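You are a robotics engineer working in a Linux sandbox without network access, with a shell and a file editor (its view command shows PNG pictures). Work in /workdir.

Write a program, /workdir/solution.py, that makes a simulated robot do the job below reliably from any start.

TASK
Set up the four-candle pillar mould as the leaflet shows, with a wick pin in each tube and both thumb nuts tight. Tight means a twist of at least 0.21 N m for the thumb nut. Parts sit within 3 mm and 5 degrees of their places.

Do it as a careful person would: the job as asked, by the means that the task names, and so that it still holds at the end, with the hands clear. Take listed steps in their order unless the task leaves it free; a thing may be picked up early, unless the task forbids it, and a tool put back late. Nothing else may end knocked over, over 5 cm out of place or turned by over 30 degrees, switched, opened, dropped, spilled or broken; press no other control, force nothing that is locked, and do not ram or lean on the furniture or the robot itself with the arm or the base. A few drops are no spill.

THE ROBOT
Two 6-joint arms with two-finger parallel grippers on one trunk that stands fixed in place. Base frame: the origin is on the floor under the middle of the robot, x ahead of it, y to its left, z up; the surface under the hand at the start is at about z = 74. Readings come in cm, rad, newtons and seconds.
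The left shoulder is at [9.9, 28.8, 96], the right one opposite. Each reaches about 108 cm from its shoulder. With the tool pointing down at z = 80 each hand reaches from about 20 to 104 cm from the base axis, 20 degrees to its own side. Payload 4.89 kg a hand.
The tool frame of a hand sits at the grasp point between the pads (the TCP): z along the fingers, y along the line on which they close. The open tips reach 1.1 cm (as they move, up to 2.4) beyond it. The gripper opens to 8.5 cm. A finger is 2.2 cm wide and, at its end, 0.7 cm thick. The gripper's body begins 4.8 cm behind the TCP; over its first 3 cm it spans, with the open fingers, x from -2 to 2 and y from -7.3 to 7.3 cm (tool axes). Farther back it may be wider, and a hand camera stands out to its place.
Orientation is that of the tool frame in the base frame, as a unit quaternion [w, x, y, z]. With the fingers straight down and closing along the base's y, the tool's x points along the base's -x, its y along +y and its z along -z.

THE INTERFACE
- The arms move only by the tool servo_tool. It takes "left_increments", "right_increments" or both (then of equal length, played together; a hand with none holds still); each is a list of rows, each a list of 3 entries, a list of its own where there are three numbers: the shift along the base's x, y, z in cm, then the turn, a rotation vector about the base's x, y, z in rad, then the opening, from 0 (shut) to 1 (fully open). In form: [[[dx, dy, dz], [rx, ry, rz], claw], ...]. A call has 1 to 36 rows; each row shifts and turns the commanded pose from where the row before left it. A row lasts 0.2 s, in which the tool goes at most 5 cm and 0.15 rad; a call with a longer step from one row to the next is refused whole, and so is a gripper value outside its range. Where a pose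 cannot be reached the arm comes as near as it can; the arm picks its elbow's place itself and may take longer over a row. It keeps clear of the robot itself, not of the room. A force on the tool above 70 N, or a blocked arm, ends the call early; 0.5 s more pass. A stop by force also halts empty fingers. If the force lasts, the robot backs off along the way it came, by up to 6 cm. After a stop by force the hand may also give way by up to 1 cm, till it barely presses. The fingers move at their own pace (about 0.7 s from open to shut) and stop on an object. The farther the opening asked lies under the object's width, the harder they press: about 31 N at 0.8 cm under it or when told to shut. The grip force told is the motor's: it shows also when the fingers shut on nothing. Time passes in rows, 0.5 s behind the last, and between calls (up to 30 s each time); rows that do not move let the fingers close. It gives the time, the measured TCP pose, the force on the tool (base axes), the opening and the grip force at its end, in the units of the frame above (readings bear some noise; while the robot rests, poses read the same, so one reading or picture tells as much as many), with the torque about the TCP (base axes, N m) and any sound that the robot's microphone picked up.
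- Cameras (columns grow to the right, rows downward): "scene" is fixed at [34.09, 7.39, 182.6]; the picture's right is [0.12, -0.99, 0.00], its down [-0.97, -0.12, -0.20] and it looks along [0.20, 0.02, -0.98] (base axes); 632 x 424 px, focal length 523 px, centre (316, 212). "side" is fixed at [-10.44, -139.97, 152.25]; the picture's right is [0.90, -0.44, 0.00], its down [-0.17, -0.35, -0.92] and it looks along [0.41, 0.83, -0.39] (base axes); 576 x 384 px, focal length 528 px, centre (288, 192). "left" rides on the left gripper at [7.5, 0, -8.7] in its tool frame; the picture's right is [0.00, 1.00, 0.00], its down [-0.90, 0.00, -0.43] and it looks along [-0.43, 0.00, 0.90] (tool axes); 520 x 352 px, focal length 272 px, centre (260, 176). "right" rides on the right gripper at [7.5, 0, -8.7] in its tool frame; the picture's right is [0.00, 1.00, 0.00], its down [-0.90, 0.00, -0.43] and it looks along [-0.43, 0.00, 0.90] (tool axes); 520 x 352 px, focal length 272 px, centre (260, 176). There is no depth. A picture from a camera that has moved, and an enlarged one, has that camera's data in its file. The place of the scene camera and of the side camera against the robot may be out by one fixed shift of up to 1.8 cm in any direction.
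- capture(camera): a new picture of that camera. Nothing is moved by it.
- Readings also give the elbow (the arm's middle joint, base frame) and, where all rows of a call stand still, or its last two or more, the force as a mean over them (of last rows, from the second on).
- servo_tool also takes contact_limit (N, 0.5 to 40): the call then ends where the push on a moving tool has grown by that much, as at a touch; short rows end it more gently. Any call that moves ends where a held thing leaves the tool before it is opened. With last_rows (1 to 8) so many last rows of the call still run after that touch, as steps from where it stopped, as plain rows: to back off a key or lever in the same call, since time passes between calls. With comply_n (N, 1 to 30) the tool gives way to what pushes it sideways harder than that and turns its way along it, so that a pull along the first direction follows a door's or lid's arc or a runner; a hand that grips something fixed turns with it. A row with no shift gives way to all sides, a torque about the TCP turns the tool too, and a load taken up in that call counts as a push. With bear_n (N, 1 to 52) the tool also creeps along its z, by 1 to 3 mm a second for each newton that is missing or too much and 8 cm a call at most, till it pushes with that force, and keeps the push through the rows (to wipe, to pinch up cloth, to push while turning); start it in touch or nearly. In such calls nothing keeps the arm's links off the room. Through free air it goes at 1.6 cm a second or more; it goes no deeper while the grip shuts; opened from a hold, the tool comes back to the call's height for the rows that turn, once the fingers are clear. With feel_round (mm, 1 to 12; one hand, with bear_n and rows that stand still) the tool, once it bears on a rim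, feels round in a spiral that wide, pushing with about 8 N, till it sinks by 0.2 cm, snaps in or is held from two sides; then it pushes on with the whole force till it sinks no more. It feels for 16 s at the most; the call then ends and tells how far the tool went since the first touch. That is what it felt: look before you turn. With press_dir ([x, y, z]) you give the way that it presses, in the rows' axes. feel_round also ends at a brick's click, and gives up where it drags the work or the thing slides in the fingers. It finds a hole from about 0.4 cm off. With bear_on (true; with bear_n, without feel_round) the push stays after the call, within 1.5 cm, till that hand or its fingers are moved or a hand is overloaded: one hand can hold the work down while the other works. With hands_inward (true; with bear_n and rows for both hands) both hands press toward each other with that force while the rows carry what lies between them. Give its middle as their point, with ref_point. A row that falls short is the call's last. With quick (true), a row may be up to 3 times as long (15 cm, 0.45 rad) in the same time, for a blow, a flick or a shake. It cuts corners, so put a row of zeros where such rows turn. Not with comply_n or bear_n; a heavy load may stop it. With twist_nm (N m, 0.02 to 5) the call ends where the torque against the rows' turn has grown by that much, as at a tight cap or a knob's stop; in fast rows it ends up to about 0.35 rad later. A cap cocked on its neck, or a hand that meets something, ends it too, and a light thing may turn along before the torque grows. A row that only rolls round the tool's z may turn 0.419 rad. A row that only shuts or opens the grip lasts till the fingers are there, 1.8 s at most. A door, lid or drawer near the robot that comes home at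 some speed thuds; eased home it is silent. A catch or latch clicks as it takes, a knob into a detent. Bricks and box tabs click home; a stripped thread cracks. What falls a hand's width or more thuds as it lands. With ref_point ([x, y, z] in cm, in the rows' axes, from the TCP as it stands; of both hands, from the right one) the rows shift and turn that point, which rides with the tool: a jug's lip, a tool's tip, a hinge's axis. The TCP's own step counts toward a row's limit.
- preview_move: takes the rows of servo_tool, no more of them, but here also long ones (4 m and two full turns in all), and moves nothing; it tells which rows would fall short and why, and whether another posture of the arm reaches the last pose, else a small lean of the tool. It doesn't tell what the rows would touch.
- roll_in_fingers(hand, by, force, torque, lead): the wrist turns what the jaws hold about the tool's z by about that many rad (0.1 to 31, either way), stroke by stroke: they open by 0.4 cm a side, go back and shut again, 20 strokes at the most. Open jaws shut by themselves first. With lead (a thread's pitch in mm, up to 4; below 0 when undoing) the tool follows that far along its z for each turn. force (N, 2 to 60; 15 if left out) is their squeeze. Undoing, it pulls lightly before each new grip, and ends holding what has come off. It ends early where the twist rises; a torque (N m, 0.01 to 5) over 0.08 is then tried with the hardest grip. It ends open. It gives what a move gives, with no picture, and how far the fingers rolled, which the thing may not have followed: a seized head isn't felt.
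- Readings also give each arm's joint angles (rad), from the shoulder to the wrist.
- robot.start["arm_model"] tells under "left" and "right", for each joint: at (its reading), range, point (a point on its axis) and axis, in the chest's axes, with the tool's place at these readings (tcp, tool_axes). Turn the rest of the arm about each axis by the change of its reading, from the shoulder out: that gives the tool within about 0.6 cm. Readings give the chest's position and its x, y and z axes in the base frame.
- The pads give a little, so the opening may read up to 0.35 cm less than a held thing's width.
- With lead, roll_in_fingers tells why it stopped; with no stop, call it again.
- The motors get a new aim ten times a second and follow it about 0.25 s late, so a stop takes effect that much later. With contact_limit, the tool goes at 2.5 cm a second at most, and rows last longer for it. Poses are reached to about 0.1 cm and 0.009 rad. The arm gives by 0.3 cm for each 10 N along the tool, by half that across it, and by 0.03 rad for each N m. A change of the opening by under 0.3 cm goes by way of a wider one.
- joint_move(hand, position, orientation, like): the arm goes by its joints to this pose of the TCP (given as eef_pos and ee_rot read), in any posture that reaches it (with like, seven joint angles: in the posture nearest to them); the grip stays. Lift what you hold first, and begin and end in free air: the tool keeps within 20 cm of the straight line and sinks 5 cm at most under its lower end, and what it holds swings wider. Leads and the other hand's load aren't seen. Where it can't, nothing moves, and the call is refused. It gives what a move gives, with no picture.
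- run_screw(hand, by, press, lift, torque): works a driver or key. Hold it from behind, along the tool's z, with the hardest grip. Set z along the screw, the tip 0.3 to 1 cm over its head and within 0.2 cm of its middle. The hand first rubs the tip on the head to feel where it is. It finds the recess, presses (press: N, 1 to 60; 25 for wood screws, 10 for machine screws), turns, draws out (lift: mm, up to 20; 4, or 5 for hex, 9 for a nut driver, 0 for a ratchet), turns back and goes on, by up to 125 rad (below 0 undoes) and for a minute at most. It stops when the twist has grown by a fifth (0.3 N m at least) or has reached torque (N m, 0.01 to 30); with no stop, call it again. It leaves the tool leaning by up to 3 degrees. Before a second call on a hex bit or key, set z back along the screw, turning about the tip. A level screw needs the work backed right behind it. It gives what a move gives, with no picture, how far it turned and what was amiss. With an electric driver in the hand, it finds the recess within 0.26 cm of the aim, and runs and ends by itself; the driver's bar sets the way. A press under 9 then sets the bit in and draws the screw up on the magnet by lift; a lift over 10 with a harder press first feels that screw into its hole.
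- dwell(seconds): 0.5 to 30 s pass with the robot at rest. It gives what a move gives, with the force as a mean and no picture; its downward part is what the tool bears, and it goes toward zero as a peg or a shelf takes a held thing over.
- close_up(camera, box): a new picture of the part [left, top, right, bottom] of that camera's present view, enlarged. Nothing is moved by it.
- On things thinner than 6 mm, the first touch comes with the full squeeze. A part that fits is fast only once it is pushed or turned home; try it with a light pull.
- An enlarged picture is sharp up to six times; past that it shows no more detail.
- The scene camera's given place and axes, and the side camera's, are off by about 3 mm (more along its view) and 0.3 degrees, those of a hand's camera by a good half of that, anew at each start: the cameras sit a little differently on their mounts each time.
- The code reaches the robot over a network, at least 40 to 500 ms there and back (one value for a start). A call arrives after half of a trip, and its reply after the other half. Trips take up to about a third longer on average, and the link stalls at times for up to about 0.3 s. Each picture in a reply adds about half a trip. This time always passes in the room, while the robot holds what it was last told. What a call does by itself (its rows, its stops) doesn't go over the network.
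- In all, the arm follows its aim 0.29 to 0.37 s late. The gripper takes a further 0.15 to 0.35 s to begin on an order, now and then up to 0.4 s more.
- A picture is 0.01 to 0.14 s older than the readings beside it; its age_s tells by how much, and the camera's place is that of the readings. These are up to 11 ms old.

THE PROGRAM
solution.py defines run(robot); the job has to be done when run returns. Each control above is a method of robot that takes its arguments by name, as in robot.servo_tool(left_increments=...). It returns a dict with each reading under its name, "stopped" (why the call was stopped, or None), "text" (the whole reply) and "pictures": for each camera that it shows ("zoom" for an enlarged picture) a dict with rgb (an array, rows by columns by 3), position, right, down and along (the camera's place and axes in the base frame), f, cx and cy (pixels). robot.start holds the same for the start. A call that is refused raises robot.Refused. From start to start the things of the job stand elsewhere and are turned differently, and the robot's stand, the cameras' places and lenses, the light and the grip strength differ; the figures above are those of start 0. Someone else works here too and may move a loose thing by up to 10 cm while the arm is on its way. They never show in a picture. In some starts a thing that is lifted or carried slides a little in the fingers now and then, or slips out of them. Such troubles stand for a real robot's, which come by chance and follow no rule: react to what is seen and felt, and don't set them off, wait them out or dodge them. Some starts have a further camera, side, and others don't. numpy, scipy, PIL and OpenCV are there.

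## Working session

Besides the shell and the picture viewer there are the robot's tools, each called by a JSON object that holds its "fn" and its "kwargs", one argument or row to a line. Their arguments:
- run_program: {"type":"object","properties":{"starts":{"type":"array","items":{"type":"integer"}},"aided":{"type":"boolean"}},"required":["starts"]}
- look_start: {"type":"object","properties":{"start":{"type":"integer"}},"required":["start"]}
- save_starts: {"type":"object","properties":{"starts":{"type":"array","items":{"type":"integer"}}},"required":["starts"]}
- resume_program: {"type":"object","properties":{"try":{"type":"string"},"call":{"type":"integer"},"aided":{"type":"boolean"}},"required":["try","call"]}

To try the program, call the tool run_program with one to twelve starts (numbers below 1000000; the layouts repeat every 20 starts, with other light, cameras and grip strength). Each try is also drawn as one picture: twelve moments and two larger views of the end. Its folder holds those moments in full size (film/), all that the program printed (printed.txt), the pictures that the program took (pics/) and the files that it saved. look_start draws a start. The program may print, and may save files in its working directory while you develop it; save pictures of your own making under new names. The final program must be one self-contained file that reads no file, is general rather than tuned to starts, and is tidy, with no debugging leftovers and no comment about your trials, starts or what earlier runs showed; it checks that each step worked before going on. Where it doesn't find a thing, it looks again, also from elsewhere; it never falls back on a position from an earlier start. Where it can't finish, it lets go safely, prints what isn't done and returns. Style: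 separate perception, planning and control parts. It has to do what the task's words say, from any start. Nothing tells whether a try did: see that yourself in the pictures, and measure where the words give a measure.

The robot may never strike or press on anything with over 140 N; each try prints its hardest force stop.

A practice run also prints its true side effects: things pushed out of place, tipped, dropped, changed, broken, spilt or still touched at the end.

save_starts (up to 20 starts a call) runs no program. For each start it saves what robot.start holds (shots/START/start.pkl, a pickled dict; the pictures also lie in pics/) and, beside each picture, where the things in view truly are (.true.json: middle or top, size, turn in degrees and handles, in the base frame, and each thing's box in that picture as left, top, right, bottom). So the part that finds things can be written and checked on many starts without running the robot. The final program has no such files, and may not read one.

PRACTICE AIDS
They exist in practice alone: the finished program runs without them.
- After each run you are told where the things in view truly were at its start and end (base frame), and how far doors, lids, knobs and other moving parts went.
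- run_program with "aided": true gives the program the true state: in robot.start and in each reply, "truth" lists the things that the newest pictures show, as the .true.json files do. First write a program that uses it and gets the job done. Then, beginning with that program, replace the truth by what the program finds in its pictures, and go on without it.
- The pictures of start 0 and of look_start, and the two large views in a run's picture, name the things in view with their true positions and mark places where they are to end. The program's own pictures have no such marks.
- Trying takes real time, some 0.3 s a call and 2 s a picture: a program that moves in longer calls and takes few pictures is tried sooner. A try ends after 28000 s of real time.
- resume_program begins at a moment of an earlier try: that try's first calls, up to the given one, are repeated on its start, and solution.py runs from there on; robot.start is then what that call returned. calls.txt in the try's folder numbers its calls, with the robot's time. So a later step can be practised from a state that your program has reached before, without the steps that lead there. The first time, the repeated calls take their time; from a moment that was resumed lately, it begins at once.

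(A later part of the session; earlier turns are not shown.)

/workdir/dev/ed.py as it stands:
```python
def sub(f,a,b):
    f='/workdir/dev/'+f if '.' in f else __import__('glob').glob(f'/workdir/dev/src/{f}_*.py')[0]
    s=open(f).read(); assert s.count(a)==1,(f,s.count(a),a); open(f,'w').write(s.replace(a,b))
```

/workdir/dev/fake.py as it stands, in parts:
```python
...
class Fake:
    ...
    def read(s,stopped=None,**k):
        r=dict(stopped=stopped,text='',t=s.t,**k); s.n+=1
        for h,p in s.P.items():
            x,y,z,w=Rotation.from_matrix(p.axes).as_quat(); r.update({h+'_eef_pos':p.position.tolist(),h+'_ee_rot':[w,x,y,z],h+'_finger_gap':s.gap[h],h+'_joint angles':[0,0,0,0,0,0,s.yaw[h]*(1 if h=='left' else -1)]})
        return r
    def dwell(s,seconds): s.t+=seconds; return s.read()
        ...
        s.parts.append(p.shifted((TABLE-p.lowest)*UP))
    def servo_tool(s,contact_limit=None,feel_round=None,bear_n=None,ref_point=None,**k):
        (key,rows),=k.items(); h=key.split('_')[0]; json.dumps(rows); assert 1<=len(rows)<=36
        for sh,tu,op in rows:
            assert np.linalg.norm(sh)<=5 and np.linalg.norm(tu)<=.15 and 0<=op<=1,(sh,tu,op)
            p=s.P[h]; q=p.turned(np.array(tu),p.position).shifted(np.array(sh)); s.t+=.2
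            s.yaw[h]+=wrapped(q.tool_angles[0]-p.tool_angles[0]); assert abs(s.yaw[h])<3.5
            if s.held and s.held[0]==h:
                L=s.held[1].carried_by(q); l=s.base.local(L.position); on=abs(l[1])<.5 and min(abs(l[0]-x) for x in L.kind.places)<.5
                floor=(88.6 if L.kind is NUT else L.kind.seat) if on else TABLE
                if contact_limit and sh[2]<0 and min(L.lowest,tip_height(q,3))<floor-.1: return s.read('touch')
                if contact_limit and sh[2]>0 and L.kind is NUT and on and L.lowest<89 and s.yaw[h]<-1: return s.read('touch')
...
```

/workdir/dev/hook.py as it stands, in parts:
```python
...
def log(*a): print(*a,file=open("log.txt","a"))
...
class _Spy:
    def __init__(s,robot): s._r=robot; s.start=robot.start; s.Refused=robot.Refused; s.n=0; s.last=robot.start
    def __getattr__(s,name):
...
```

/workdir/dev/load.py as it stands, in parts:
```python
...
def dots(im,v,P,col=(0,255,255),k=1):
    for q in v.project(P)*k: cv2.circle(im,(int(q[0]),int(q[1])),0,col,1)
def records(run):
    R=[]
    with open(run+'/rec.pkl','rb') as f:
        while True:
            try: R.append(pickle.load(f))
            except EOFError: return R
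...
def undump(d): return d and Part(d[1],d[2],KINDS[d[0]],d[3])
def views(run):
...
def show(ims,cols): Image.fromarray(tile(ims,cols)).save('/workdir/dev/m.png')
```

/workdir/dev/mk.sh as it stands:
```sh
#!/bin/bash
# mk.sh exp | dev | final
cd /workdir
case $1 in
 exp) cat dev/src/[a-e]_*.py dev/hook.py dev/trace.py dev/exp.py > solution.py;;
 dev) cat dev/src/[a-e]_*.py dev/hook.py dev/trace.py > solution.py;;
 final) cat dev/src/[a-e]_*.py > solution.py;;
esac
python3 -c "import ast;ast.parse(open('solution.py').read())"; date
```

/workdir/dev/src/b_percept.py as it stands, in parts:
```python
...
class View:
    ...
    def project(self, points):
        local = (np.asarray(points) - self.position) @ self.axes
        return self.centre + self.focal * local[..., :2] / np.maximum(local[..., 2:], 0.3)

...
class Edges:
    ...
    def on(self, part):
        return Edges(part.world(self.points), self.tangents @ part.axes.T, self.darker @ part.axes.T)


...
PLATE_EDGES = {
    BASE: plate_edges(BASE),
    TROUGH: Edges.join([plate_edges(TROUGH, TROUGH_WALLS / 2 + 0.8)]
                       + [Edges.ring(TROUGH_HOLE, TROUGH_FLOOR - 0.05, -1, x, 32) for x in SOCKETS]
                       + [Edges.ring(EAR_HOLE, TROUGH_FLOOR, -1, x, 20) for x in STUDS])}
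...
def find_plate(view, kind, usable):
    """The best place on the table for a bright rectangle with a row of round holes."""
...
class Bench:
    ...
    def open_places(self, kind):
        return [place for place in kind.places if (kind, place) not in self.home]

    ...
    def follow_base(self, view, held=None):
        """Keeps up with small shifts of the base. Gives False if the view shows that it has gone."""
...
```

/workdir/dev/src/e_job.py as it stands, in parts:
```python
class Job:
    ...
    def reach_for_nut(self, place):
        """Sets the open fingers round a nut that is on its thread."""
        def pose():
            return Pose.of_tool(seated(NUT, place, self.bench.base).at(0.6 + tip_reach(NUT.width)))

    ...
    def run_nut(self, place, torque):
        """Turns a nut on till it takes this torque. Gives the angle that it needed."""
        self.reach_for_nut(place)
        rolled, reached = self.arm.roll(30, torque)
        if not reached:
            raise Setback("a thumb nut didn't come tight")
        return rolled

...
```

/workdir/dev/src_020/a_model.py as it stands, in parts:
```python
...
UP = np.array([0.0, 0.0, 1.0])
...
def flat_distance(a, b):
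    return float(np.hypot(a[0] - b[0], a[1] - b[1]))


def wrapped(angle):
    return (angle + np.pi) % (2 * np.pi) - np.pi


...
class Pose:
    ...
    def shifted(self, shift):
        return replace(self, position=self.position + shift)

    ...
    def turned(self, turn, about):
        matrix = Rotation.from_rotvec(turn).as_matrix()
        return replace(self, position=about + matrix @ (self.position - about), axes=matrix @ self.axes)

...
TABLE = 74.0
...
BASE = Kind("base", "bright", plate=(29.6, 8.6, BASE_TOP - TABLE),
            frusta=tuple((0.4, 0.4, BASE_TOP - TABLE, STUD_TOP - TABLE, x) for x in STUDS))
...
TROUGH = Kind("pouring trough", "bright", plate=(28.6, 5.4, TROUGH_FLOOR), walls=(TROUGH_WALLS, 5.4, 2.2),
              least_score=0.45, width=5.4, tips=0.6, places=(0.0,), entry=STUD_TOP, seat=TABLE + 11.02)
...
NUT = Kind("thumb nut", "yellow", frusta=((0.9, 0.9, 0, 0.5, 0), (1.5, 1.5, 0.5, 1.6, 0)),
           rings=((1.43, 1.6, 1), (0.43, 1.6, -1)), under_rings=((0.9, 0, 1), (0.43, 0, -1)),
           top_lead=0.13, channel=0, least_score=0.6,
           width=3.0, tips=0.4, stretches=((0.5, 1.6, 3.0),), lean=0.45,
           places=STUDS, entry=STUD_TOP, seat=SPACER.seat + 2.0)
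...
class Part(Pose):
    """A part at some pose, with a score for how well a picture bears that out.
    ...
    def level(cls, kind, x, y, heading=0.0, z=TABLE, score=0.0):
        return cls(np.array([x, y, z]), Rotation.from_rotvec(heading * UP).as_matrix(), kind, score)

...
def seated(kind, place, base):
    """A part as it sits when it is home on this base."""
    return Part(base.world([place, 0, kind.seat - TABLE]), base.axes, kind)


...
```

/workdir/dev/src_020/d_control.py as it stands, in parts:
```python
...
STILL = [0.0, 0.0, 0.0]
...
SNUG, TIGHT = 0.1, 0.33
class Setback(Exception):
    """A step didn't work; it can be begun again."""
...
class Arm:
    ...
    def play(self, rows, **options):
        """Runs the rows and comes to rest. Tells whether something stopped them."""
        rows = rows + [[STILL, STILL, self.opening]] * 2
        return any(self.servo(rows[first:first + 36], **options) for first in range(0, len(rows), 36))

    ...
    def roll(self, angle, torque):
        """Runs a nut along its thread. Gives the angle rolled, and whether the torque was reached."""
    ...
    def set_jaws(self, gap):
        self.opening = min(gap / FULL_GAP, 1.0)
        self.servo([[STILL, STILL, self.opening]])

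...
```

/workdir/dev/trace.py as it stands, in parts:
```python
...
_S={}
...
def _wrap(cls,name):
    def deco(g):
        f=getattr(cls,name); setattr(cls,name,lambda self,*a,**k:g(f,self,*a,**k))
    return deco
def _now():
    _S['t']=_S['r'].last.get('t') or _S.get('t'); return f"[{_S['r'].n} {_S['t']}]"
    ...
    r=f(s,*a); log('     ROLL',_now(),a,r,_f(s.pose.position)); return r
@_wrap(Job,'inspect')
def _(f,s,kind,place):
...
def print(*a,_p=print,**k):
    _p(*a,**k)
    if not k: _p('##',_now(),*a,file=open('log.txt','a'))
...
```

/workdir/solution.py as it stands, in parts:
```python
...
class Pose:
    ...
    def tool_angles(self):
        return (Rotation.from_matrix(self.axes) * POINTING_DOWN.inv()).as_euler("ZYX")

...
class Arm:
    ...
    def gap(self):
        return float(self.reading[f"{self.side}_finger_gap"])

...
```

View /workdir/runs/021_start28/film.png

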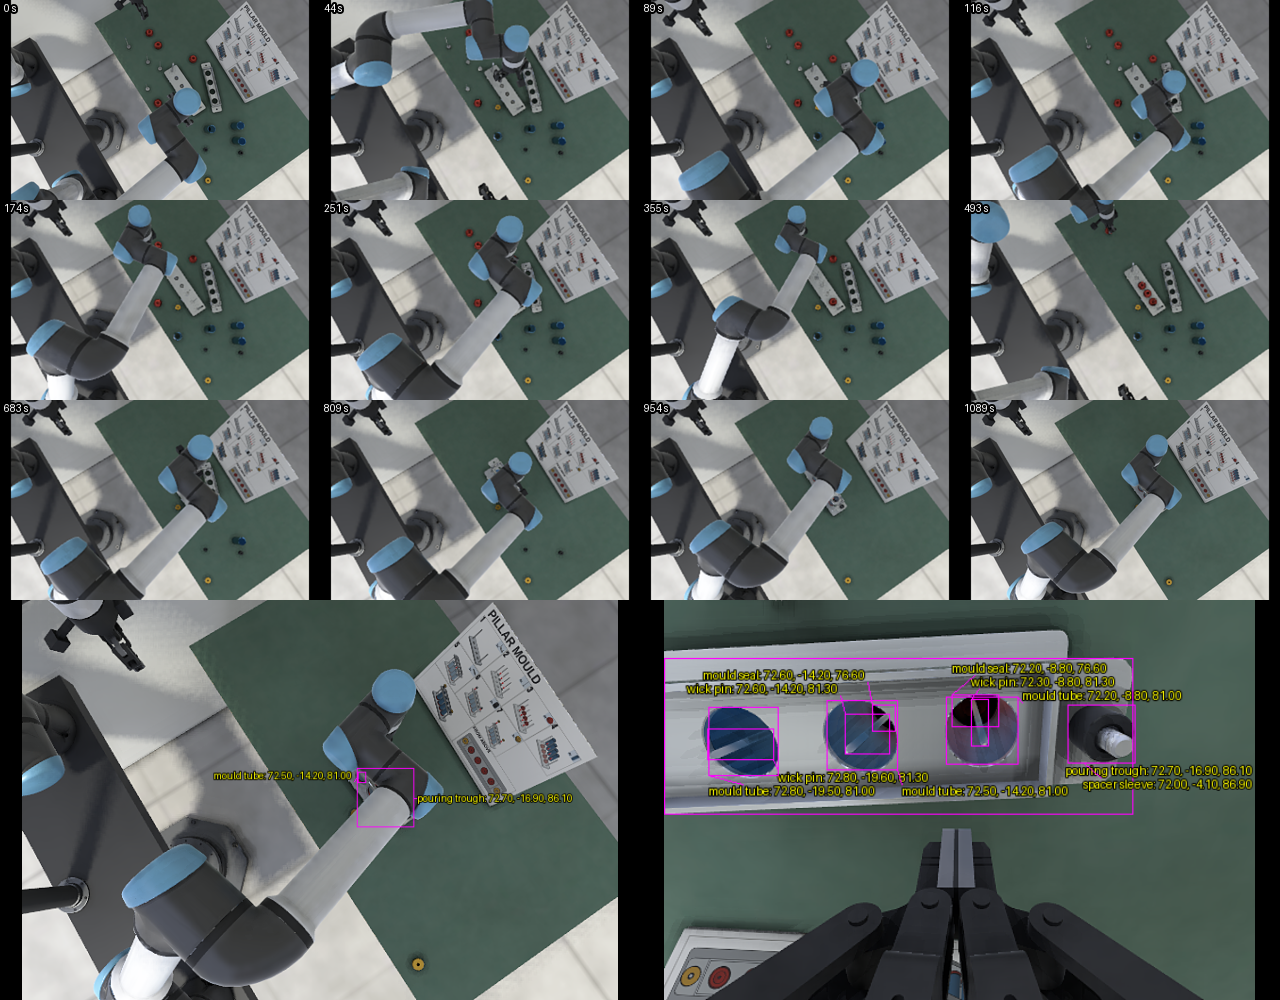

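```bash
cd /workdir/dev; cat > tmp.py <<'EOF'
exec(open("load.py").read())
R=records('../runs/021_start28')
for r in R:
    if r['tag']=='call': print(r['n'],r['name'],r['reply'].get('right_eef_pos'),r['reply'].get('stopped'))
    if r['tag']=='view': print('  view',r['label'],r['base'][1],np.degrees(undump(r['base']).heading))
V=views('../runs/021_start28')
ims=[]
for n,v in V.items():
    im=np.uint8(v.rgb).copy(); dots(im,v,PLATE_EDGES[BASE].on(v.bench.base).points); ims.append(im)
    b=find_plate(v,BASE,v.open_view); print(n,b.position,np.degrees(b.heading),b.score); dots(im,v,PLATE_EDGES[BASE].on(b).points,(255,0,0))
show(ims,2)
EOF
python3 tmp.py
```

```text
1 servo_tool [73.71, -2.19, 93.71] None
2 servo_tool [73.07, -3.08, 93.76] None
3 capture None None
  view reach_for_nut [ 72.989 -15.875  74.   ] 90.06044849006562
4 servo_tool [71.97, -15.9, 102.34] None
5 capture None None
  view look_at_base [ 72.989 -15.875  74.   ] 90.06044849006562
6 servo_tool [76.58, -9.77, 93.59] None
7 servo_tool [76.53, -9.88, 90.91] None
8 capture None None
  view nuts [ 77.225 -22.602  74.   ] 93.02989933615247
9 roll_in_fingers [76.53, -9.88, 90.91] the jaws are shut, and hold nothing
3 [102.016 -12.961  74.   ] 85.97270156828502 0.4537037037037037
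5 [ 77.059 -22.627  74.   ] 91.93373730089715 0.21710526315789475
8 [ 72.377 -10.535  74.   ] 93.01317722567663 0.32894736842105265
```

View /workdir/dev/m.png

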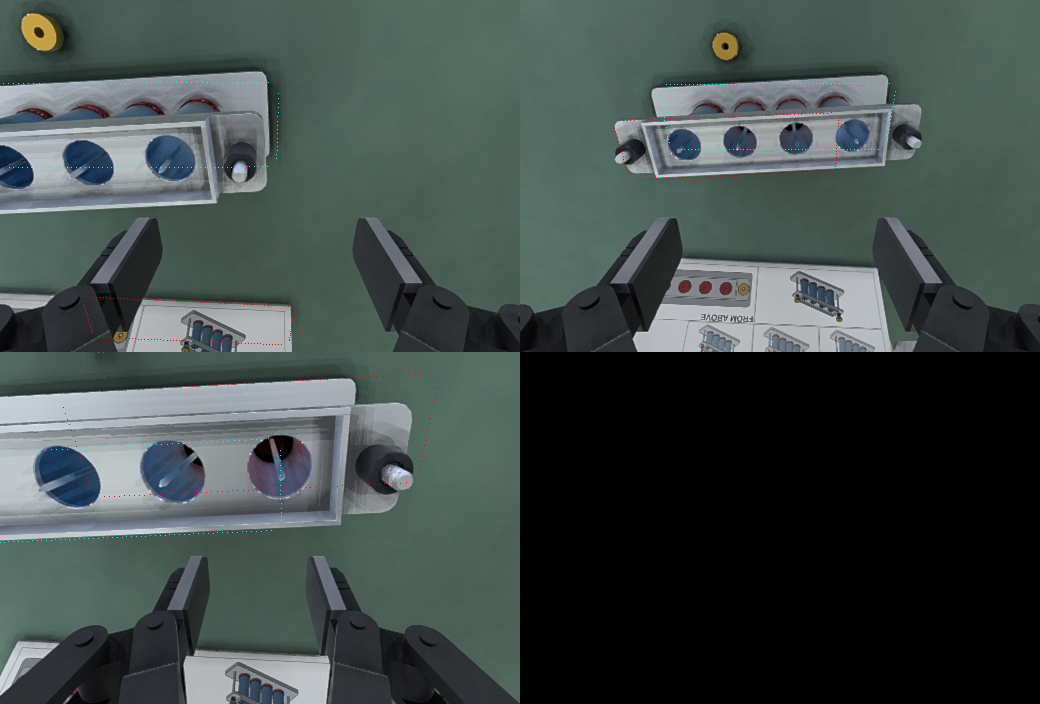

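```bash
cd /workdir; grep -n " base " runs/020_start*/log.txt | cut -c1-200; cd dev; cat > tmp.py <<'EOF'
exec(open("load.py").read())
for run in ('020_start28','020_start36'):
    R=records('../runs/'+run)
    for r in R:
        if r['tag']=='call' and r['name']=='roll_in_fingers':
            q=r['reply']; h=r['args']['hand']; print(r['n'],r['args'],q['fingers rolled'],q[h+'_wrist_torque'],q[h+'_ft_force'],q[h+'_finger_gap'],q[h+'_grasp_force'])
    print(q['text'])
    print(sorted({r['reply'].get('right_grasp_force') or 0 for r in R if r['tag']=='call'})[-3:])
EOF
python3 tmp.py
```

```text
runs/020_start25/log.txt:5:     base [38 None] True [-0.03 -0.06] -0.0011 0.99
runs/020_start25/log.txt:18:     base [84 146.1] True [0.03 0.05] -0.0012 1.00
runs/020_start25/log.txt:21:     base [92 191.2] True [0.02 -0.07] -0.0002 1.00
runs/020_start25/log.txt:26:     base [107 191.2] True [0.04 0.06] 0.0039 0.98
runs/020_start25/log.txt:38:     base [150 284.0] True [-0.06 0.00] -0.0002 1.00
runs/020_start25/log.txt:54:     base [211 437.2] True [-0.05 -0.05] -0.0033 1.00
runs/020_start25/log.txt:66:     base [246 510.8] True [0.03 -0.06] 0.0015 1.00
runs/020_start25/log.txt:73:     base [266 554.2] True [0.06 0.00] 0.0015 1.00
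runs/020_start25/log.txt:80:     base [285 600.6] True [-0.05 0.01] 0.0001 1.00
runs/020_start25/log.txt:91:     base [317 714.3] True [-0.29 0.12] 0.0009 0.92
runs/020_start25/log.txt:108:     base [359 797.1] True [-0.04 0.03] 0.0008 1.00
runs/020_start25/log.txt:111:     base [371 844.4] True [0.04 -0.04] -0.0023 1.00
runs/020_start25/log.txt:121:     base [400 892.4] True [-0.04 0.07] -0.0014 1.00
runs/020_start25/log.txt:126:     base [411 947.3] True [0.08 0.02] 0.0027 1.00
runs/020_start25/log.txt:131:     base [421 947.3] True [-0.07 -0.03] 0.0000 0.98
runs/020_start25/log.txt:142:     base [442 1104.1] True [0.05 0.03] -0.0007 1.00
runs/020_start25/log.txt:150:     base [455 1254.9] True [-0.05 0.04] 0.0029 1.00
runs/020_start25/log.txt:155:     base [467 1340.8] True [-0.03 -0.06] -0.0002 1.00
runs/020_start25/log.txt:158:     base [474 1403.9] True [0.00 0.05] 0.0001 1.00
runs/020_start25/log.txt:161:     base [481 1442.3] True [-0.01 -0.05] -0.0001 1.00
runs/020_start25/log.txt:165:     base [491 1467.6] True [0.02 0.06] 0.0001 1.00
runs/020_start25/log.txt:167:     base [493 1467.6] True [-0.00 -0.05] -0.0005 1.00
runs/020_start28/log.txt:29:     base [120 275.1] True [-0.04 0.03] -0.0005 1.00
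runs/020_start28/log.txt:45:     base [188 461.6] True [0.00 -0.05] -0.0015 1.00
runs/020_start28/log.txt:47:     base [199 531.7] True [0.01 0.06] 0.0003 1.00
runs/020_start28/log.txt:52:     base [211 531.7] True [-0.08 0.03] 0.0005 1.00
runs/020_start28/log.txt:55:     base [220 593.8] True [0.05 -0.07] -0.0001 0.92
runs/020_start28/log.txt:72:     base [275 710.9] True [-0.06 -0.02] -0.0022 1.00
runs/020_start28/log.txt:87:     base [316 839.8] True [-0.03 0.04] 0.0010 1.00
runs/020_start28/log.txt:92:     base [326 895.9] True [0.03 -0.06] -0.0002 1.00
runs/020_start28/log.txt:138:     base [431 1795.9] True [-0.05 -0.02] -0.0032 1.00
runs/020_start28/log.txt:142:     base [440 1823.3] True [0.01 0.05] 0.0001 1.00
runs/020_start32/log.txt:17:     base [84 141.6] True [-0.01 -0.07] 0.0020 1.00
runs/020_start32/log.txt:24:     base [103 187.1] True [0.05 0.03] 0.0011 1.00
runs/020_start32/log.txt:25:     base [107 187.1] True [-0.06 0.04] 0.0002 0.97
runs/020_start32/log.txt:50:     base [210 435.2] True [0.03 0.04] -0.0010 1.00
runs/020_start32/log.txt:56:     base [231 489.0] True [-0.03 -0.05] 0.0056 0.95
runs/020_start32/log.txt:57:     base [234 489.0] True [0.08 0.02] -0.0046 1.00
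runs/020_start32/log.txt:60:     base [240 539.1] True [-0.06 -0.02] -0.0011 0.92
runs/020_start32/log.txt:65:     base [253 539.1] True [0.08 0.01] 0.0008 1.00
runs/020_start32/log.txt:68:     base [260 585.5] True [-0.10 0.01] 0.0011 0.91
runs/020_start32/log.txt:80:     base [292 635.3] True [0.06 0.03] 0.0001 0.93
runs/020_start32/log.txt:81:     base [295 635.3] True [-0.07 0.01] -0.0002 1.00
runs/020_start32/log.txt:97:     base [333 734.0] True [-0.01 -0.07] -0.0003 1.00
runs/020_start32/log.txt:104:     base [352 801.1] True [0.02 0.05] 0.0005 1.00
runs/020_start36/log.txt:35:     base [137 326.1] True [-0.04 -0.03] 0.0002 1.00
runs/020_start36/log.txt:42:     base [160 379.1] True [0.00 -0.05] -0.0006 1.00
runs/020_start36/log.txt:49:     base [183 427.7] True [0.06 -0.03] -0.0003 0.98
runs/020_start36/log.txt:56:     base [216 538.6] True [-0.01 -0.05] -0.0011 1.00
runs/020_start36/log.txt:128:     base [445 1076.8] True [0.11 0.04] 0.0003 1.00
runs/020_start36/log.txt:133:     base [455 1132.1] True [-0.07 -0.04] -0.0057 0.98
runs/020_start36/log.txt:138:     base [465 1132.1] True [-0.02 0.11] 0.0061 1.00
runs/020_start36/log.txt:143:     base [475 1181.4] True [-0.04 -0.04] 0.0003 1.00
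runs/020_start36/log.txt:148:     base [485 1181.4] True [0.11 -0.07] -0.0007 1.00
runs/020_start36/log.txt:159:     base [506 1333.8] True [-0.12 -0.02] -0.0023 1.00
runs/020_start36/log.txt:173:     base [526 1565.8] True [0.10 -0.06] 0.0008 1.00
runs/020_start36/log.txt:176:     base [533 1641.0] True [-0.09 0.07] 0.0017 1.00
runs/020_start36/log.txt:179:     base [540 1681.7] True [0.05 -0.05] -0.0018 1.00
runs/020_start36/log.txt:182:     base [546 1719.8] True [-0.07 0.05] 0.0008 1.00
runs/020_start36/log.txt:185:     base [554 1763.5] True [0.11 -0.07] -0.0026 1.00
runs/020_start36/log.txt:188:     base [560 1813.6] True [-0.12 0.07] 0.0001 1.00
runs/020_start36/log.txt:191:     base [566 1852.5] True [0.08 -0.05] -0.0005 1.00
runs/020_start36/log.txt:196:     base [576 2039.1] True [-0.08 0.02] -0.0012 1.00
runs/020_start36/log.txt:199:     base [585 2082.7] True [0.08 -0.03] 0.0002 1.00
runs/020_start36/log.txt:201:     base [587 2082.7] True [-0.08 0.03] 0.0007 1.00
364 {'hand': 'right', 'by': 25.0, 'torque': 0.1, 'lead': np.float64(1.25)} 16.581 [0.02, -0.02, -0.06] [1.0, 0.5, 0.4] 4.53 0.0
365 {'hand': 'right', 'by': np.float64(8.419), 'torque': 0.1, 'lead': np.float64(1.25)} 8.412 [-0.01, -0.01, -0.01] [0.0, -0.3, 0.2] 4.47 0.1
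384 {'hand': 'right', 'by': 25.0, 'torque': 0.1, 'lead': np.float64(1.25)} 16.232 [-0.03, 0.01, 0.01] [-0.7, -0.2, -0.1] 4.47 0.0
385 {'hand': 'right', 'by': np.float64(8.768), 'torque': 0.1, 'lead': np.float64(1.25)} 8.762 [0.01, 0.02, -0.02] [-0.4, 0.6, -0.3] 4.47 0.0
391 {'hand': 'right', 'by': 30.0, 'torque': 0.1, 'lead': np.float64(1.25)} 10.681 [0.03, 0.01, -0.04] [-0.3, -0.1, -0.5] 4.46 0.1
392 {'hand': 'right', 'by': -2.5, 'torque': 0.33, 'lead': np.float64(-1.25)} -2.496 [0.01, -0.01, -0.02] [-0.1, 0.1, 0.3] 4.46 0.1
398 {'hand': 'right', 'by': 30.0, 'torque': 0.33, 'lead': np.float64(1.25)} 10.14 [-0.02, 0.02, -0.01] [-0.2, -1.0, 0.5] 4.51 0.1
405 {'hand': 'right', 'by': 30.0, 'torque': 0.33, 'lead': np.float64(1.25)} 2.531 [0.03, -0.05, 0.0] [-0.4, 0.2, 0.3] 4.47 0.1
413 {'hand': 'right', 'by': 30.0, 'torque': 0.33, 'lead': np.float64(1.25)} 7.208 [0.0, 0.0, -0.02] [0.3, 0.1, 0.8] 4.5 0.1
420 {'hand': 'right', 'by': 30.0, 'torque': 0.33, 'lead': np.float64(1.25)} 7.959 [0.0, -0.01, 0.04] [-0.5, 0.5, 0.2] 4.48 0.1
426 {'hand': 'right', 'by': 30.0, 'torque': 0.33, 'lead': np.float64(1.25)} 15.202 [0.0, -0.05, -0.02] [-0.5, 1.3, -0.2] 4.46 0.0
427 {'hand': 'right', 'by': np.float64(14.798), 'torque': 0.33, 'lead': np.float64(1.25)} 12.566 [0.03, 0.01, 0.01] [0.0, -0.1, -0.9] 4.43 0.1
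428 {'hand': 'right', 'by': np.float64(2.2319999999999993), 'torque': 0.33, 'lead': np.float64(1.25)} 2.094 [0.0, -0.03, 0.01] [-0.7, 1.0, 0.4] 4.48 0.1
435 {'hand': 'right', 'by': 30.0, 'torque': 0.33, 'lead': np.float64(1.25)} 0.122 [-0.01, 0.03, 0.0] [0.8, -0.1, 0.0] 4.51 0.0
t: 1823.3
left_eef_pos: [40.04, 28.09, 112.17]
left_ee_rot: [-0.002, -0.001, 1.0, 0.0]
left_ft_force: [-0.3, -0.4, 0.0]
left_mean force: [0.09, 0.01, -0.04]
left_wrist_torque: [-0.01, 0.0, -0.01]
left_finger_gap: 8.53
left_grasp_force: 0.0
left_joint angles: [0.014, -0.356, 0.0, 1.913, 1.552, 1.571, 0.017]
left_elbow: [-8.97, 41.34, 135.9]
right_eef_pos: [72.94, -3.16, 90.87]
right_ee_rot: [-0.004, 0.074, 0.997, -0.001]
right_ft_force: [0.8, -0.1, 0.0]
right_mean force: [-0.13, -0.15, -0.17]
right_wrist_torque: [-0.01, 0.03, 0.0]
right_finger_gap: 4.51
right_grasp_force: 0.0
right_joint angles: [0.351, 0.752, 0.0, 1.127, 1.871, 1.569, 0.499]
right_elbow: [32.99, -31.36, 126.97]
chest position: [0.0, 0.02, 96.01]
chest axes: [[1.0, 0.0, 0.0], [0.0, 1.0, 0.0], [0.0, 0.0, 1.0]]
fingers rolled: 0.122
strokes: 2
stopped: the twist at the wrist rose to the torque asked for
[23.4, 23.5, 24.1]
493 {'hand': 'right', 'by': 25.0, 'torque': 0.1, 'lead': np.float64(1.25)} 16.581 [-0.01, -0.03, -0.01] [0.2, -0.2, 0.4] 4.43 0.1
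494 {'hand': 'right', 'by': np.float64(8.419), 'torque': 0.1, 'lead': np.float64(1.25)} 8.412 [-0.02, 0.02, 0.04] [0.2, 0.2, -0.9] 4.43 0.1
515 {'hand': 'right', 'by': 25.0, 'torque': 0.1, 'lead': np.float64(1.25)} 16.232 [0.0, -0.01, -0.02] [-0.3, -0.4, -0.2] 4.53 0.0
516 {'hand': 'right', 'by': np.float64(8.768), 'torque': 0.1, 'lead': np.float64(1.25)} 8.762 [0.0, 0.0, -0.05] [-1.2, -0.3, 0.4] 4.53 0.0
522 {'hand': 'right', 'by': 30.0, 'torque': 0.1, 'lead': np.float64(1.25)} 10.908 [0.0, -0.03, 0.02] [-0.5, 0.6, -0.5] 4.45 0.1
523 {'hand': 'right', 'by': -2.5, 'torque': 0.33, 'lead': np.float64(-1.25)} -2.496 [0.03, -0.01, -0.01] [-0.2, 0.4, 0.3] 4.45 0.0
530 {'hand': 'right', 'by': 30.0, 'torque': 0.33, 'lead': np.float64(1.25)} 12.584 [-0.01, -0.01, 0.03] [-0.7, -0.2, -0.4] 4.43 0.1
537 {'hand': 'right', 'by': 30.0, 'torque': 0.33, 'lead': np.float64(1.25)} 3.142 [0.02, 0.04, 0.01] [0.0, -0.3, 0.1] 4.51 0.2
543 {'hand': 'right', 'by': 30.0, 'torque': 0.33, 'lead': np.float64(1.25)} 3.142 [-0.02, 0.03, 0.0] [0.2, -0.4, -0.5] 4.43 0.1
551 {'hand': 'right', 'by': 30.0, 'torque': 0.33, 'lead': np.float64(1.25)} 3.159 [-0.07, 0.03, 0.03] [0.0, -0.2, 0.5] 4.48 0.0
557 {'hand': 'right', 'by': 30.0, 'torque': 0.33, 'lead': np.float64(1.25)} 6.336 [0.05, 0.02, -0.02] [0.0, -0.6, 0.3] 4.5 0.1
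563 {'hand': 'right', 'by': 30.0, 'torque': 0.33, 'lead': np.float64(1.25)} 3.368 [0.02, 0.0, 0.01] [-0.9, 0.8, 0.1] 4.57 0.0
571 {'hand': 'right', 'by': 30.0, 'torque': 0.33, 'lead': np.float64(1.25)} 15.01 [-0.02, -0.01, -0.01] [-0.4, -0.4, -0.7] 4.48 0.1
572 {'hand': 'right', 'by': np.float64(14.99), 'torque': 0.33, 'lead': np.float64(1.25)} 9.617 [0.04, 0.01, -0.02] [-0.4, 0.5, -0.4] 4.52 0.1
573 {'hand': 'right', 'by': np.float64(5.3729999999999976), 'torque': 0.33, 'lead': np.float64(1.25)} 4.765 [-0.03, 0.01, 0.02] [-0.5, 0.4, -0.6] 4.42 0.1
582 {'hand': 'right', 'by': 30.0, 'torque': 0.33, 'lead': np.float64(1.25)} 3.368 [0.01, 0.02, 0.04] [-0.3, 0.7, 0.1] 4.55 0.0
t: 2082.7
left_eef_pos: [39.9, 37.87, 112.01]
left_ee_rot: [0.0, -0.002, 1.0, 0.0]
left_ft_force: [-0.2, 0.4, 0.7]
left_mean force: [0.02, -0.06, 0.03]
left_wrist_torque: [0.01, 0.01, -0.01]
left_finger_gap: 8.46
left_grasp_force: 0.0
left_joint angles: [-0.283, -0.429, 0.0, 1.96, 1.529, 1.571, -0.278]
left_elbow: [-10.85, 36.57, 134.21]
right_eef_pos: [67.95, 6.76, 90.83]
right_ee_rot: [-0.001, 0.119, 0.993, -0.001]
right_ft_force: [-0.3, 0.7, 0.1]
right_mean force: [-0.12, 0.07, 0.04]
right_wrist_torque: [0.01, 0.02, 0.04]
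right_finger_gap: 4.55
right_grasp_force: 0.0
right_joint angles: [0.496, 0.787, 0.0, 1.066, 1.852, 1.571, 0.737]
right_elbow: [32.06, -27.06, 125.76]
chest position: [-0.01, -0.01, 96.0]
chest axes: [[1.0, 0.0, 0.0], [0.0, 1.0, 0.0], [0.0, 0.0, 1.0]]
fingers rolled: 3.368
strokes: 4
stopped: the twist at the wrist rose to the torque asked for
[21.3, 21.4, 21.5]
```

```bash
cd /workdir/dev; python3 - <<'EOF'
from ed import sub
sub('b','''def find_plate(view, kind, usable):
    """The best place on the table for a bright rectangle with a row of round holes."""
    length, width, height = kind.plate
    z, step = TABLE + height, 0.4''','''def find_plate(view, kind, usable, level=TABLE):
    """The best place on this level for a bright rectangle with a row of round holes."""
    length, width, height = kind.plate
    z, step = level + height, 0.4''')
sub('b','''            best = Part.level(kind, centre[0] - half + i * step, centre[1] - half + j * step, angle,
                              score=float(scores[i, j]))''','''            best = Part.level(kind, centre[0] - half + i * step, centre[1] - half + j * step, angle,
                              level, float(scores[i, j]))''')
sub('b','''    def take_in(self, view):''','''    def seek_base(self, view, held=None):
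        """Finds the base anew, by the trough where that covers it. Tells whether it was found."""
        before = self.base
        top = before if self.open_places(TROUGH) else seated(TROUGH, 0.0, before)
        plate = find_plate(view, top.kind, view.open_view, top.position[2])
        turn = wrapped(2 * (plate.heading - before.heading)) / 2
        self.base = Part.level(BASE, *plate.position[:2], before.heading + turn)
        found = (plate.score > 0.4 and flat_distance(plate.position, before.position) < 15
                 and self.follow_base(view, held))
        if not found:
            self.base = before
        return found

    def take_in(self, view):''')
sub('e','''            if bench.follow_base(view, self.arm.held):
                return view
            before, bench.base = bench.base, find_plate(view, BASE, view.open_view)
            if abs(wrapped(bench.base.heading - before.heading)) > np.pi / 2:
                bench.base = bench.base.turned(np.pi * UP, bench.base.position)
            if flat_distance(bench.base.position, before.position) < 15 and bench.follow_base(view, self.arm.held):
                return view
            bench.base = before
''','''            if bench.follow_base(view, self.arm.held) or bench.seek_base(view, self.arm.held):
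                return view
''')
sub('d','''SNUG, TIGHT = 0.1, 0.33''','''SNUG, TIGHT, TIGHT_ENOUGH = 0.1, 0.29, 0.24''')
sub('d','''        """Runs a nut along its thread. Gives the angle rolled, and whether the torque was reached."""''',
'''        """Runs a nut along its thread till it takes this torque. Gives the angle rolled."""''')
sub('d','''        return abs(rolled), "torque asked for" in stopped
''','''        return abs(rolled)

    def bears_twist(self):
        """Grips a nut hard and turns a little. Tells whether the wrist then feels it to be tight."""
        self.set_jaws(0)
        stopped = self.play([[STILL, (0.012 * self.pose.axis).tolist(), 0]] * 16, twist_nm=TIGHT)
        readings = [self.reading] + [self.robot.dwell(seconds=0.5) for _ in range(2)]
        twist = np.mean([self.pose.axis @ each[f"{self.side}_wrist_torque"] for each in readings])
        self.set_jaws(NUT.width + 1.6)
        return stopped or abs(twist) > TIGHT_ENOUGH
''')
sub('e','''    def run_nut(self, place, torque):
        """Turns a nut on till it takes this torque. Gives the angle that it needed."""
        self.reach_for_nut(place)
        rolled, reached = self.arm.roll(30, torque)
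        if not reached:
            raise Setback("a thumb nut didn't come tight")
        return rolled

''','''    def finds_tight(self, place):
        """Tells whether a nut is tight, and turns it on if it isn't."""
        self.reach_for_nut(place)
        tight = self.arm.bears_twist()
        if not tight:
            self.arm.roll(14, TIGHT)
        return tight

''')
sub('e','''        if self.run_nut(first, SNUG) > 1:
            self.arm.roll(-2.5, TIGHT)
        for visit, place in enumerate((second, first) * 4):
            if self.run_nut(place, TIGHT) < 0.5 and visit >= 2:
                break
''','''        if not self.finds_tight(first, SNUG):
            self.arm.roll(-2.5, TIGHT)
        in_a_row = 0
        for place in (second, first) * 5:
            in_a_row = in_a_row + 1 if self.finds_tight(place, TIGHT) else 0
            if in_a_row == 3:
                break
        else:
            raise Setback("the thumb nuts don't stay tight")
''')
sub('e','''    def finds_tight(self, place):
        """Tells whether a nut is tight, and turns it on if it isn't."""''','''    def finds_tight(self, place, torque):
        """Tells whether a nut is tight. If it isn't, turns it on till it takes this torque."""''')
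sub('e','self.arm.roll(14, TIGHT)','self.arm.roll(16, torque)')
EOF
cat > tmp.py <<'EOF'
exec(open("load.py").read())
import copy
for run in ['021_start28','020_start25','020_start36','020_start32','020_start28']:
    V=views('../runs/'+run)
    for n,v in V.items():
        if not hasattr(v,'bench'): continue
        rim=v.project(PLATE_EDGES[BASE].on(v.bench.base).points); inside=((rim>0)&(rim<[520,352])).all(1).mean()
        if v.label=='look_at_base' or inside>0.99 and len(v.bench.home)>3 and n%3==0:
            b=v.bench; true=b.base; b.base=true.turned(.2*UP,true.position).shifted([3,-4,0])
            f=b.follow_base(v,v.held); r=b.seek_base(v,v.held)
            print(run,n,v.label,len(b.home),v.held and v.held.kind.name,f,r,(b.base.position-true.position)[:2].round(2),round(b.base.heading-true.heading,3),round(b.base.score,2),flush=True)
EOF
python3 tmp.py
```

```text
021_start28 5 look_at_base 17 None False True [-0.3  -0.94] 0.052 1.0
020_start25 201 inspect 7 None False True [0.04 0.01] 0.002 1.0
020_start25 233 look_at_base 9 None False True [0.02 0.03] -0.001 0.92
020_start25 273 inspect 10 None False True [0.01 0.02] -0.001 0.9
020_start25 285 insert 11 tube False False [ 3. -4.] 0.2 0.89
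020_start25 288 insert 11 tube False False [ 3. -4.] 0.2 1.0
020_start25 348 look_at_base 13 None False True [ 0.01 -0.01] 0.003 1.0
020_start36 56 look_at_base 1 None False True [-0.01  0.02] 0.001 0.99
020_start36 81 look_at_base 1 None False True [ 0.02 -0.01] -0.002 1.0
020_start36 183 insert 4 seal False True [ 0.06 -0.03] -0.001 0.98
020_start36 186 insert 4 seal False True [ 0.02 -0.02] 0.001 1.0
020_start36 216 inspect 5 None False True [-0.01 -0.05] -0.001 1.0
020_start36 230 look_at_base 6 None False True [-0.03  0.03] -0.0 1.0
020_start36 252 inspect 6 None False True [-0.02 -0.02] -0.001 1.0
020_start36 265 look_at_base 7 None False True [0.03 0.03] -0.001 1.0
020_start36 276 insert 7 seal False True [0. 0.] 0.002 1.0
020_start36 279 insert 7 seal False True [-0.02  0.  ] -0.0 1.0
020_start36 297 insert 8 tube False True [0.05 0.  ] -0.001 1.0
020_start36 300 insert 8 tube False True [0.04 0.  ] 0.0 1.0
020_start36 319 look_at_base 9 None False True [-0.04 -0.01] -0.001 1.0
020_start36 330 look_at_base 9 None False True [-0.    0.01] 0.001 1.0
020_start36 372 inspect 10 None False True [ 0.01 -0.01] -0.0 0.89
020_start36 384 look_at_base 11 None False True [-0.01  0.03] 0.001 1.0
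020_start36 465 insert 14 spacer sleeve False False [ 3. -4.] 0.2 0.98
020_start36 468 insert 14 spacer sleeve False True [0.04 5.28] -0.001 0.0
020_start36 477 pick 15 None False True [ 0.04 -0.06] -0.001 1.0
020_start32 138 inspect 4 None False True [ 0.02 -0.  ] -0.001 1.0
020_start32 150 insert 5 seal False True [-0.02 -0.04] 0.0 1.0
020_start32 153 insert 5 seal False True [ 0.02 -0.01] 0.001 1.0
020_start32 196 look_at_base 7 None False True [-0.02 -0.01] 0.0 1.0
020_start32 210 insert 7 seal False True [0.03 0.04] -0.001 1.0
020_start32 213 insert 7 seal False True [-0.03 -0.  ] -0.0 1.0
020_start32 231 insert 8 tube False True [-0.03 -0.05] 0.006 0.93
020_start32 234 insert 8 tube False True [0.08 0.02] -0.005 1.0
020_start32 240 inspect 8 None False True [-0.06 -0.02] -0.001 0.92
020_start32 282 inspect 10 None False True [ 0.02 -0.04] -0.0 0.89
020_start32 333 insert 13 spacer sleeve False False [ 3. -4.] 0.2 0.87
020_start32 336 insert 13 spacer sleeve False True [ 0.04 -0.01] -0.001 0.0
020_start32 352 look_at_base 14 None False True [0.02 0.05] 0.001 1.0
020_start32 354 pick 14 None False True [-0.01 -0.01] 0.0 1.0
020_start32 359 look_at_base 14 None False True [0.02 0.01] 0.001 1.0
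020_start32 366 look_at_base 14 None False True [-0.03 -0.  ] -0.002 1.0
020_start32 373 look_at_base 14 None False True [ 0.04 -0.  ] 0.001 1.0
020_start32 375 pick 14 None False True [-0.01  0.01] -0.0 0.96
020_start32 380 look_at_base 14 None False True [-0.01  0.  ] -0.001 1.0
020_start32 387 look_at_base 14 None False True [-0.05 -0.02] 0.0 1.0
020_start32 394 look_at_base 14 None False True [0.04 0.01] 0.001 1.0
020_start32 396 pick 14 None False True [-0.06 -0.03] 0.0 1.0
020_start32 401 look_at_base 14 None False True [-0.01 -0.04] -0.002 1.0
020_start32 408 look_at_base 14 None False True [ 0.01 -0.  ] 0.003 1.0
020_start32 415 look_at_base 14 None False True [-0.   -0.02] 0.001 1.0
020_start32 417 pick 14 None False True [0.01 0.02] -0.003 1.0
020_start32 422 look_at_base 14 None False True [-0.02 -0.02] 0.0 1.0
020_start32 429 look_at_base 14 None False True [0.03 0.02] -0.0 1.0
020_start32 436 look_at_base 14 None False True [-0. -0.] -0.001 1.0
020_start32 438 pick 14 None False True [-0.02  0.01] -0.002 1.0
020_start32 443 look_at_base 14 None False True [ 0.02 -0.02] -0.001 1.0
020_start28 111 pick 4 None False True [-0.04  0.05] -0.0 1.0
020_start28 120 insert 4 seal False True [-0.04  0.03] -0.0 1.0
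020_start28 123 insert 4 seal False True [ 0.02 -0.02] -0.0 1.0
020_start28 282 inspect 11 None False False [ 3. -4.] 0.2 1.0
020_start28 306 inspect 12 None False True [0.02 0.04] 0.002 0.9
020_start28 336 insert 14 spacer sleeve False False [ 3. -4.] 0.2 1.0
020_start28 339 insert 14 spacer sleeve False True [-0.08  5.34] 0.002 0.0
```

```bash
cd /workdir/dev; python3 - <<'EOF'
from ed import sub
sub('b','''        found = (plate.score > 0.4 and flat_distance(plate.position, before.position) < 15
                 and self.follow_base(view, held))
        if not found:
            self.base = before
        return found
''','''        self.follow_base(view, held)
        if min(plate.score, self.base.score) < 0.4 or flat_distance(plate.position, before.position) > 15:
            self.base = before
        return self.base is not before
''')
sub('fake.py',"ref_point=None,**k):","ref_point=None,twist_nm=None,**k):")
sub('fake.py',"        for sh,tu,op in rows:","        if twist_nm and s.turned.get(int(s.P[h].position[1]>s.base.position[1]),0)>35: return s.read('twist')\n        for sh,tu,op in rows:")
sub('fake.py',"h+'_finger_gap':s.gap[h],","h+'_finger_gap':s.gap[h],h+'_wrist_torque':[0,0,0],")
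sub('trace.py',"@_wrap(Job,'inspect')","""@_wrap(Arm,'bears_twist')
def _(f,s):
    y=s.pose.tool_angles[0]; n=_S['r'].n; r=f(s)
    log('     TWIST',_now(),r,[(q['stopped'] and q['stopped'][:30],q[s.side+'_wrist_torque'][2],q[s.side+'_grasp_force']) for q in _S['r'].hist[n-_S['r'].n:]],'turned %.3f'%(y-s.pose.tool_angles[0])); return r
@_wrap(Job,'inspect')""")
sub('hook.py',"s.n=0; s.last=robot.start","s.n=0; s.last=robot.start; s.hist=[]")
sub('hook.py',"            pics={","            s.hist.append(d)\n            pics={")
EOF
python3 fake.py 0 12 | tail -3; ./mk.sh dev; tail -5 ../solution.py
```

```text
   set down spacer sleeve slant 0 [  0. -15.   0.] h -0.1
== layout 12 home 17 calls 341 t 863 real 30
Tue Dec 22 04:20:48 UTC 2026
    _S['r']=_Spy(robot)
    try: _run(_S['r'])
    except BaseException: log(_tb.format_exc()); raise
    finally: log('END',_now(),'real %.0f'%(_tm.time()-_T0))
EXTRA=False
```

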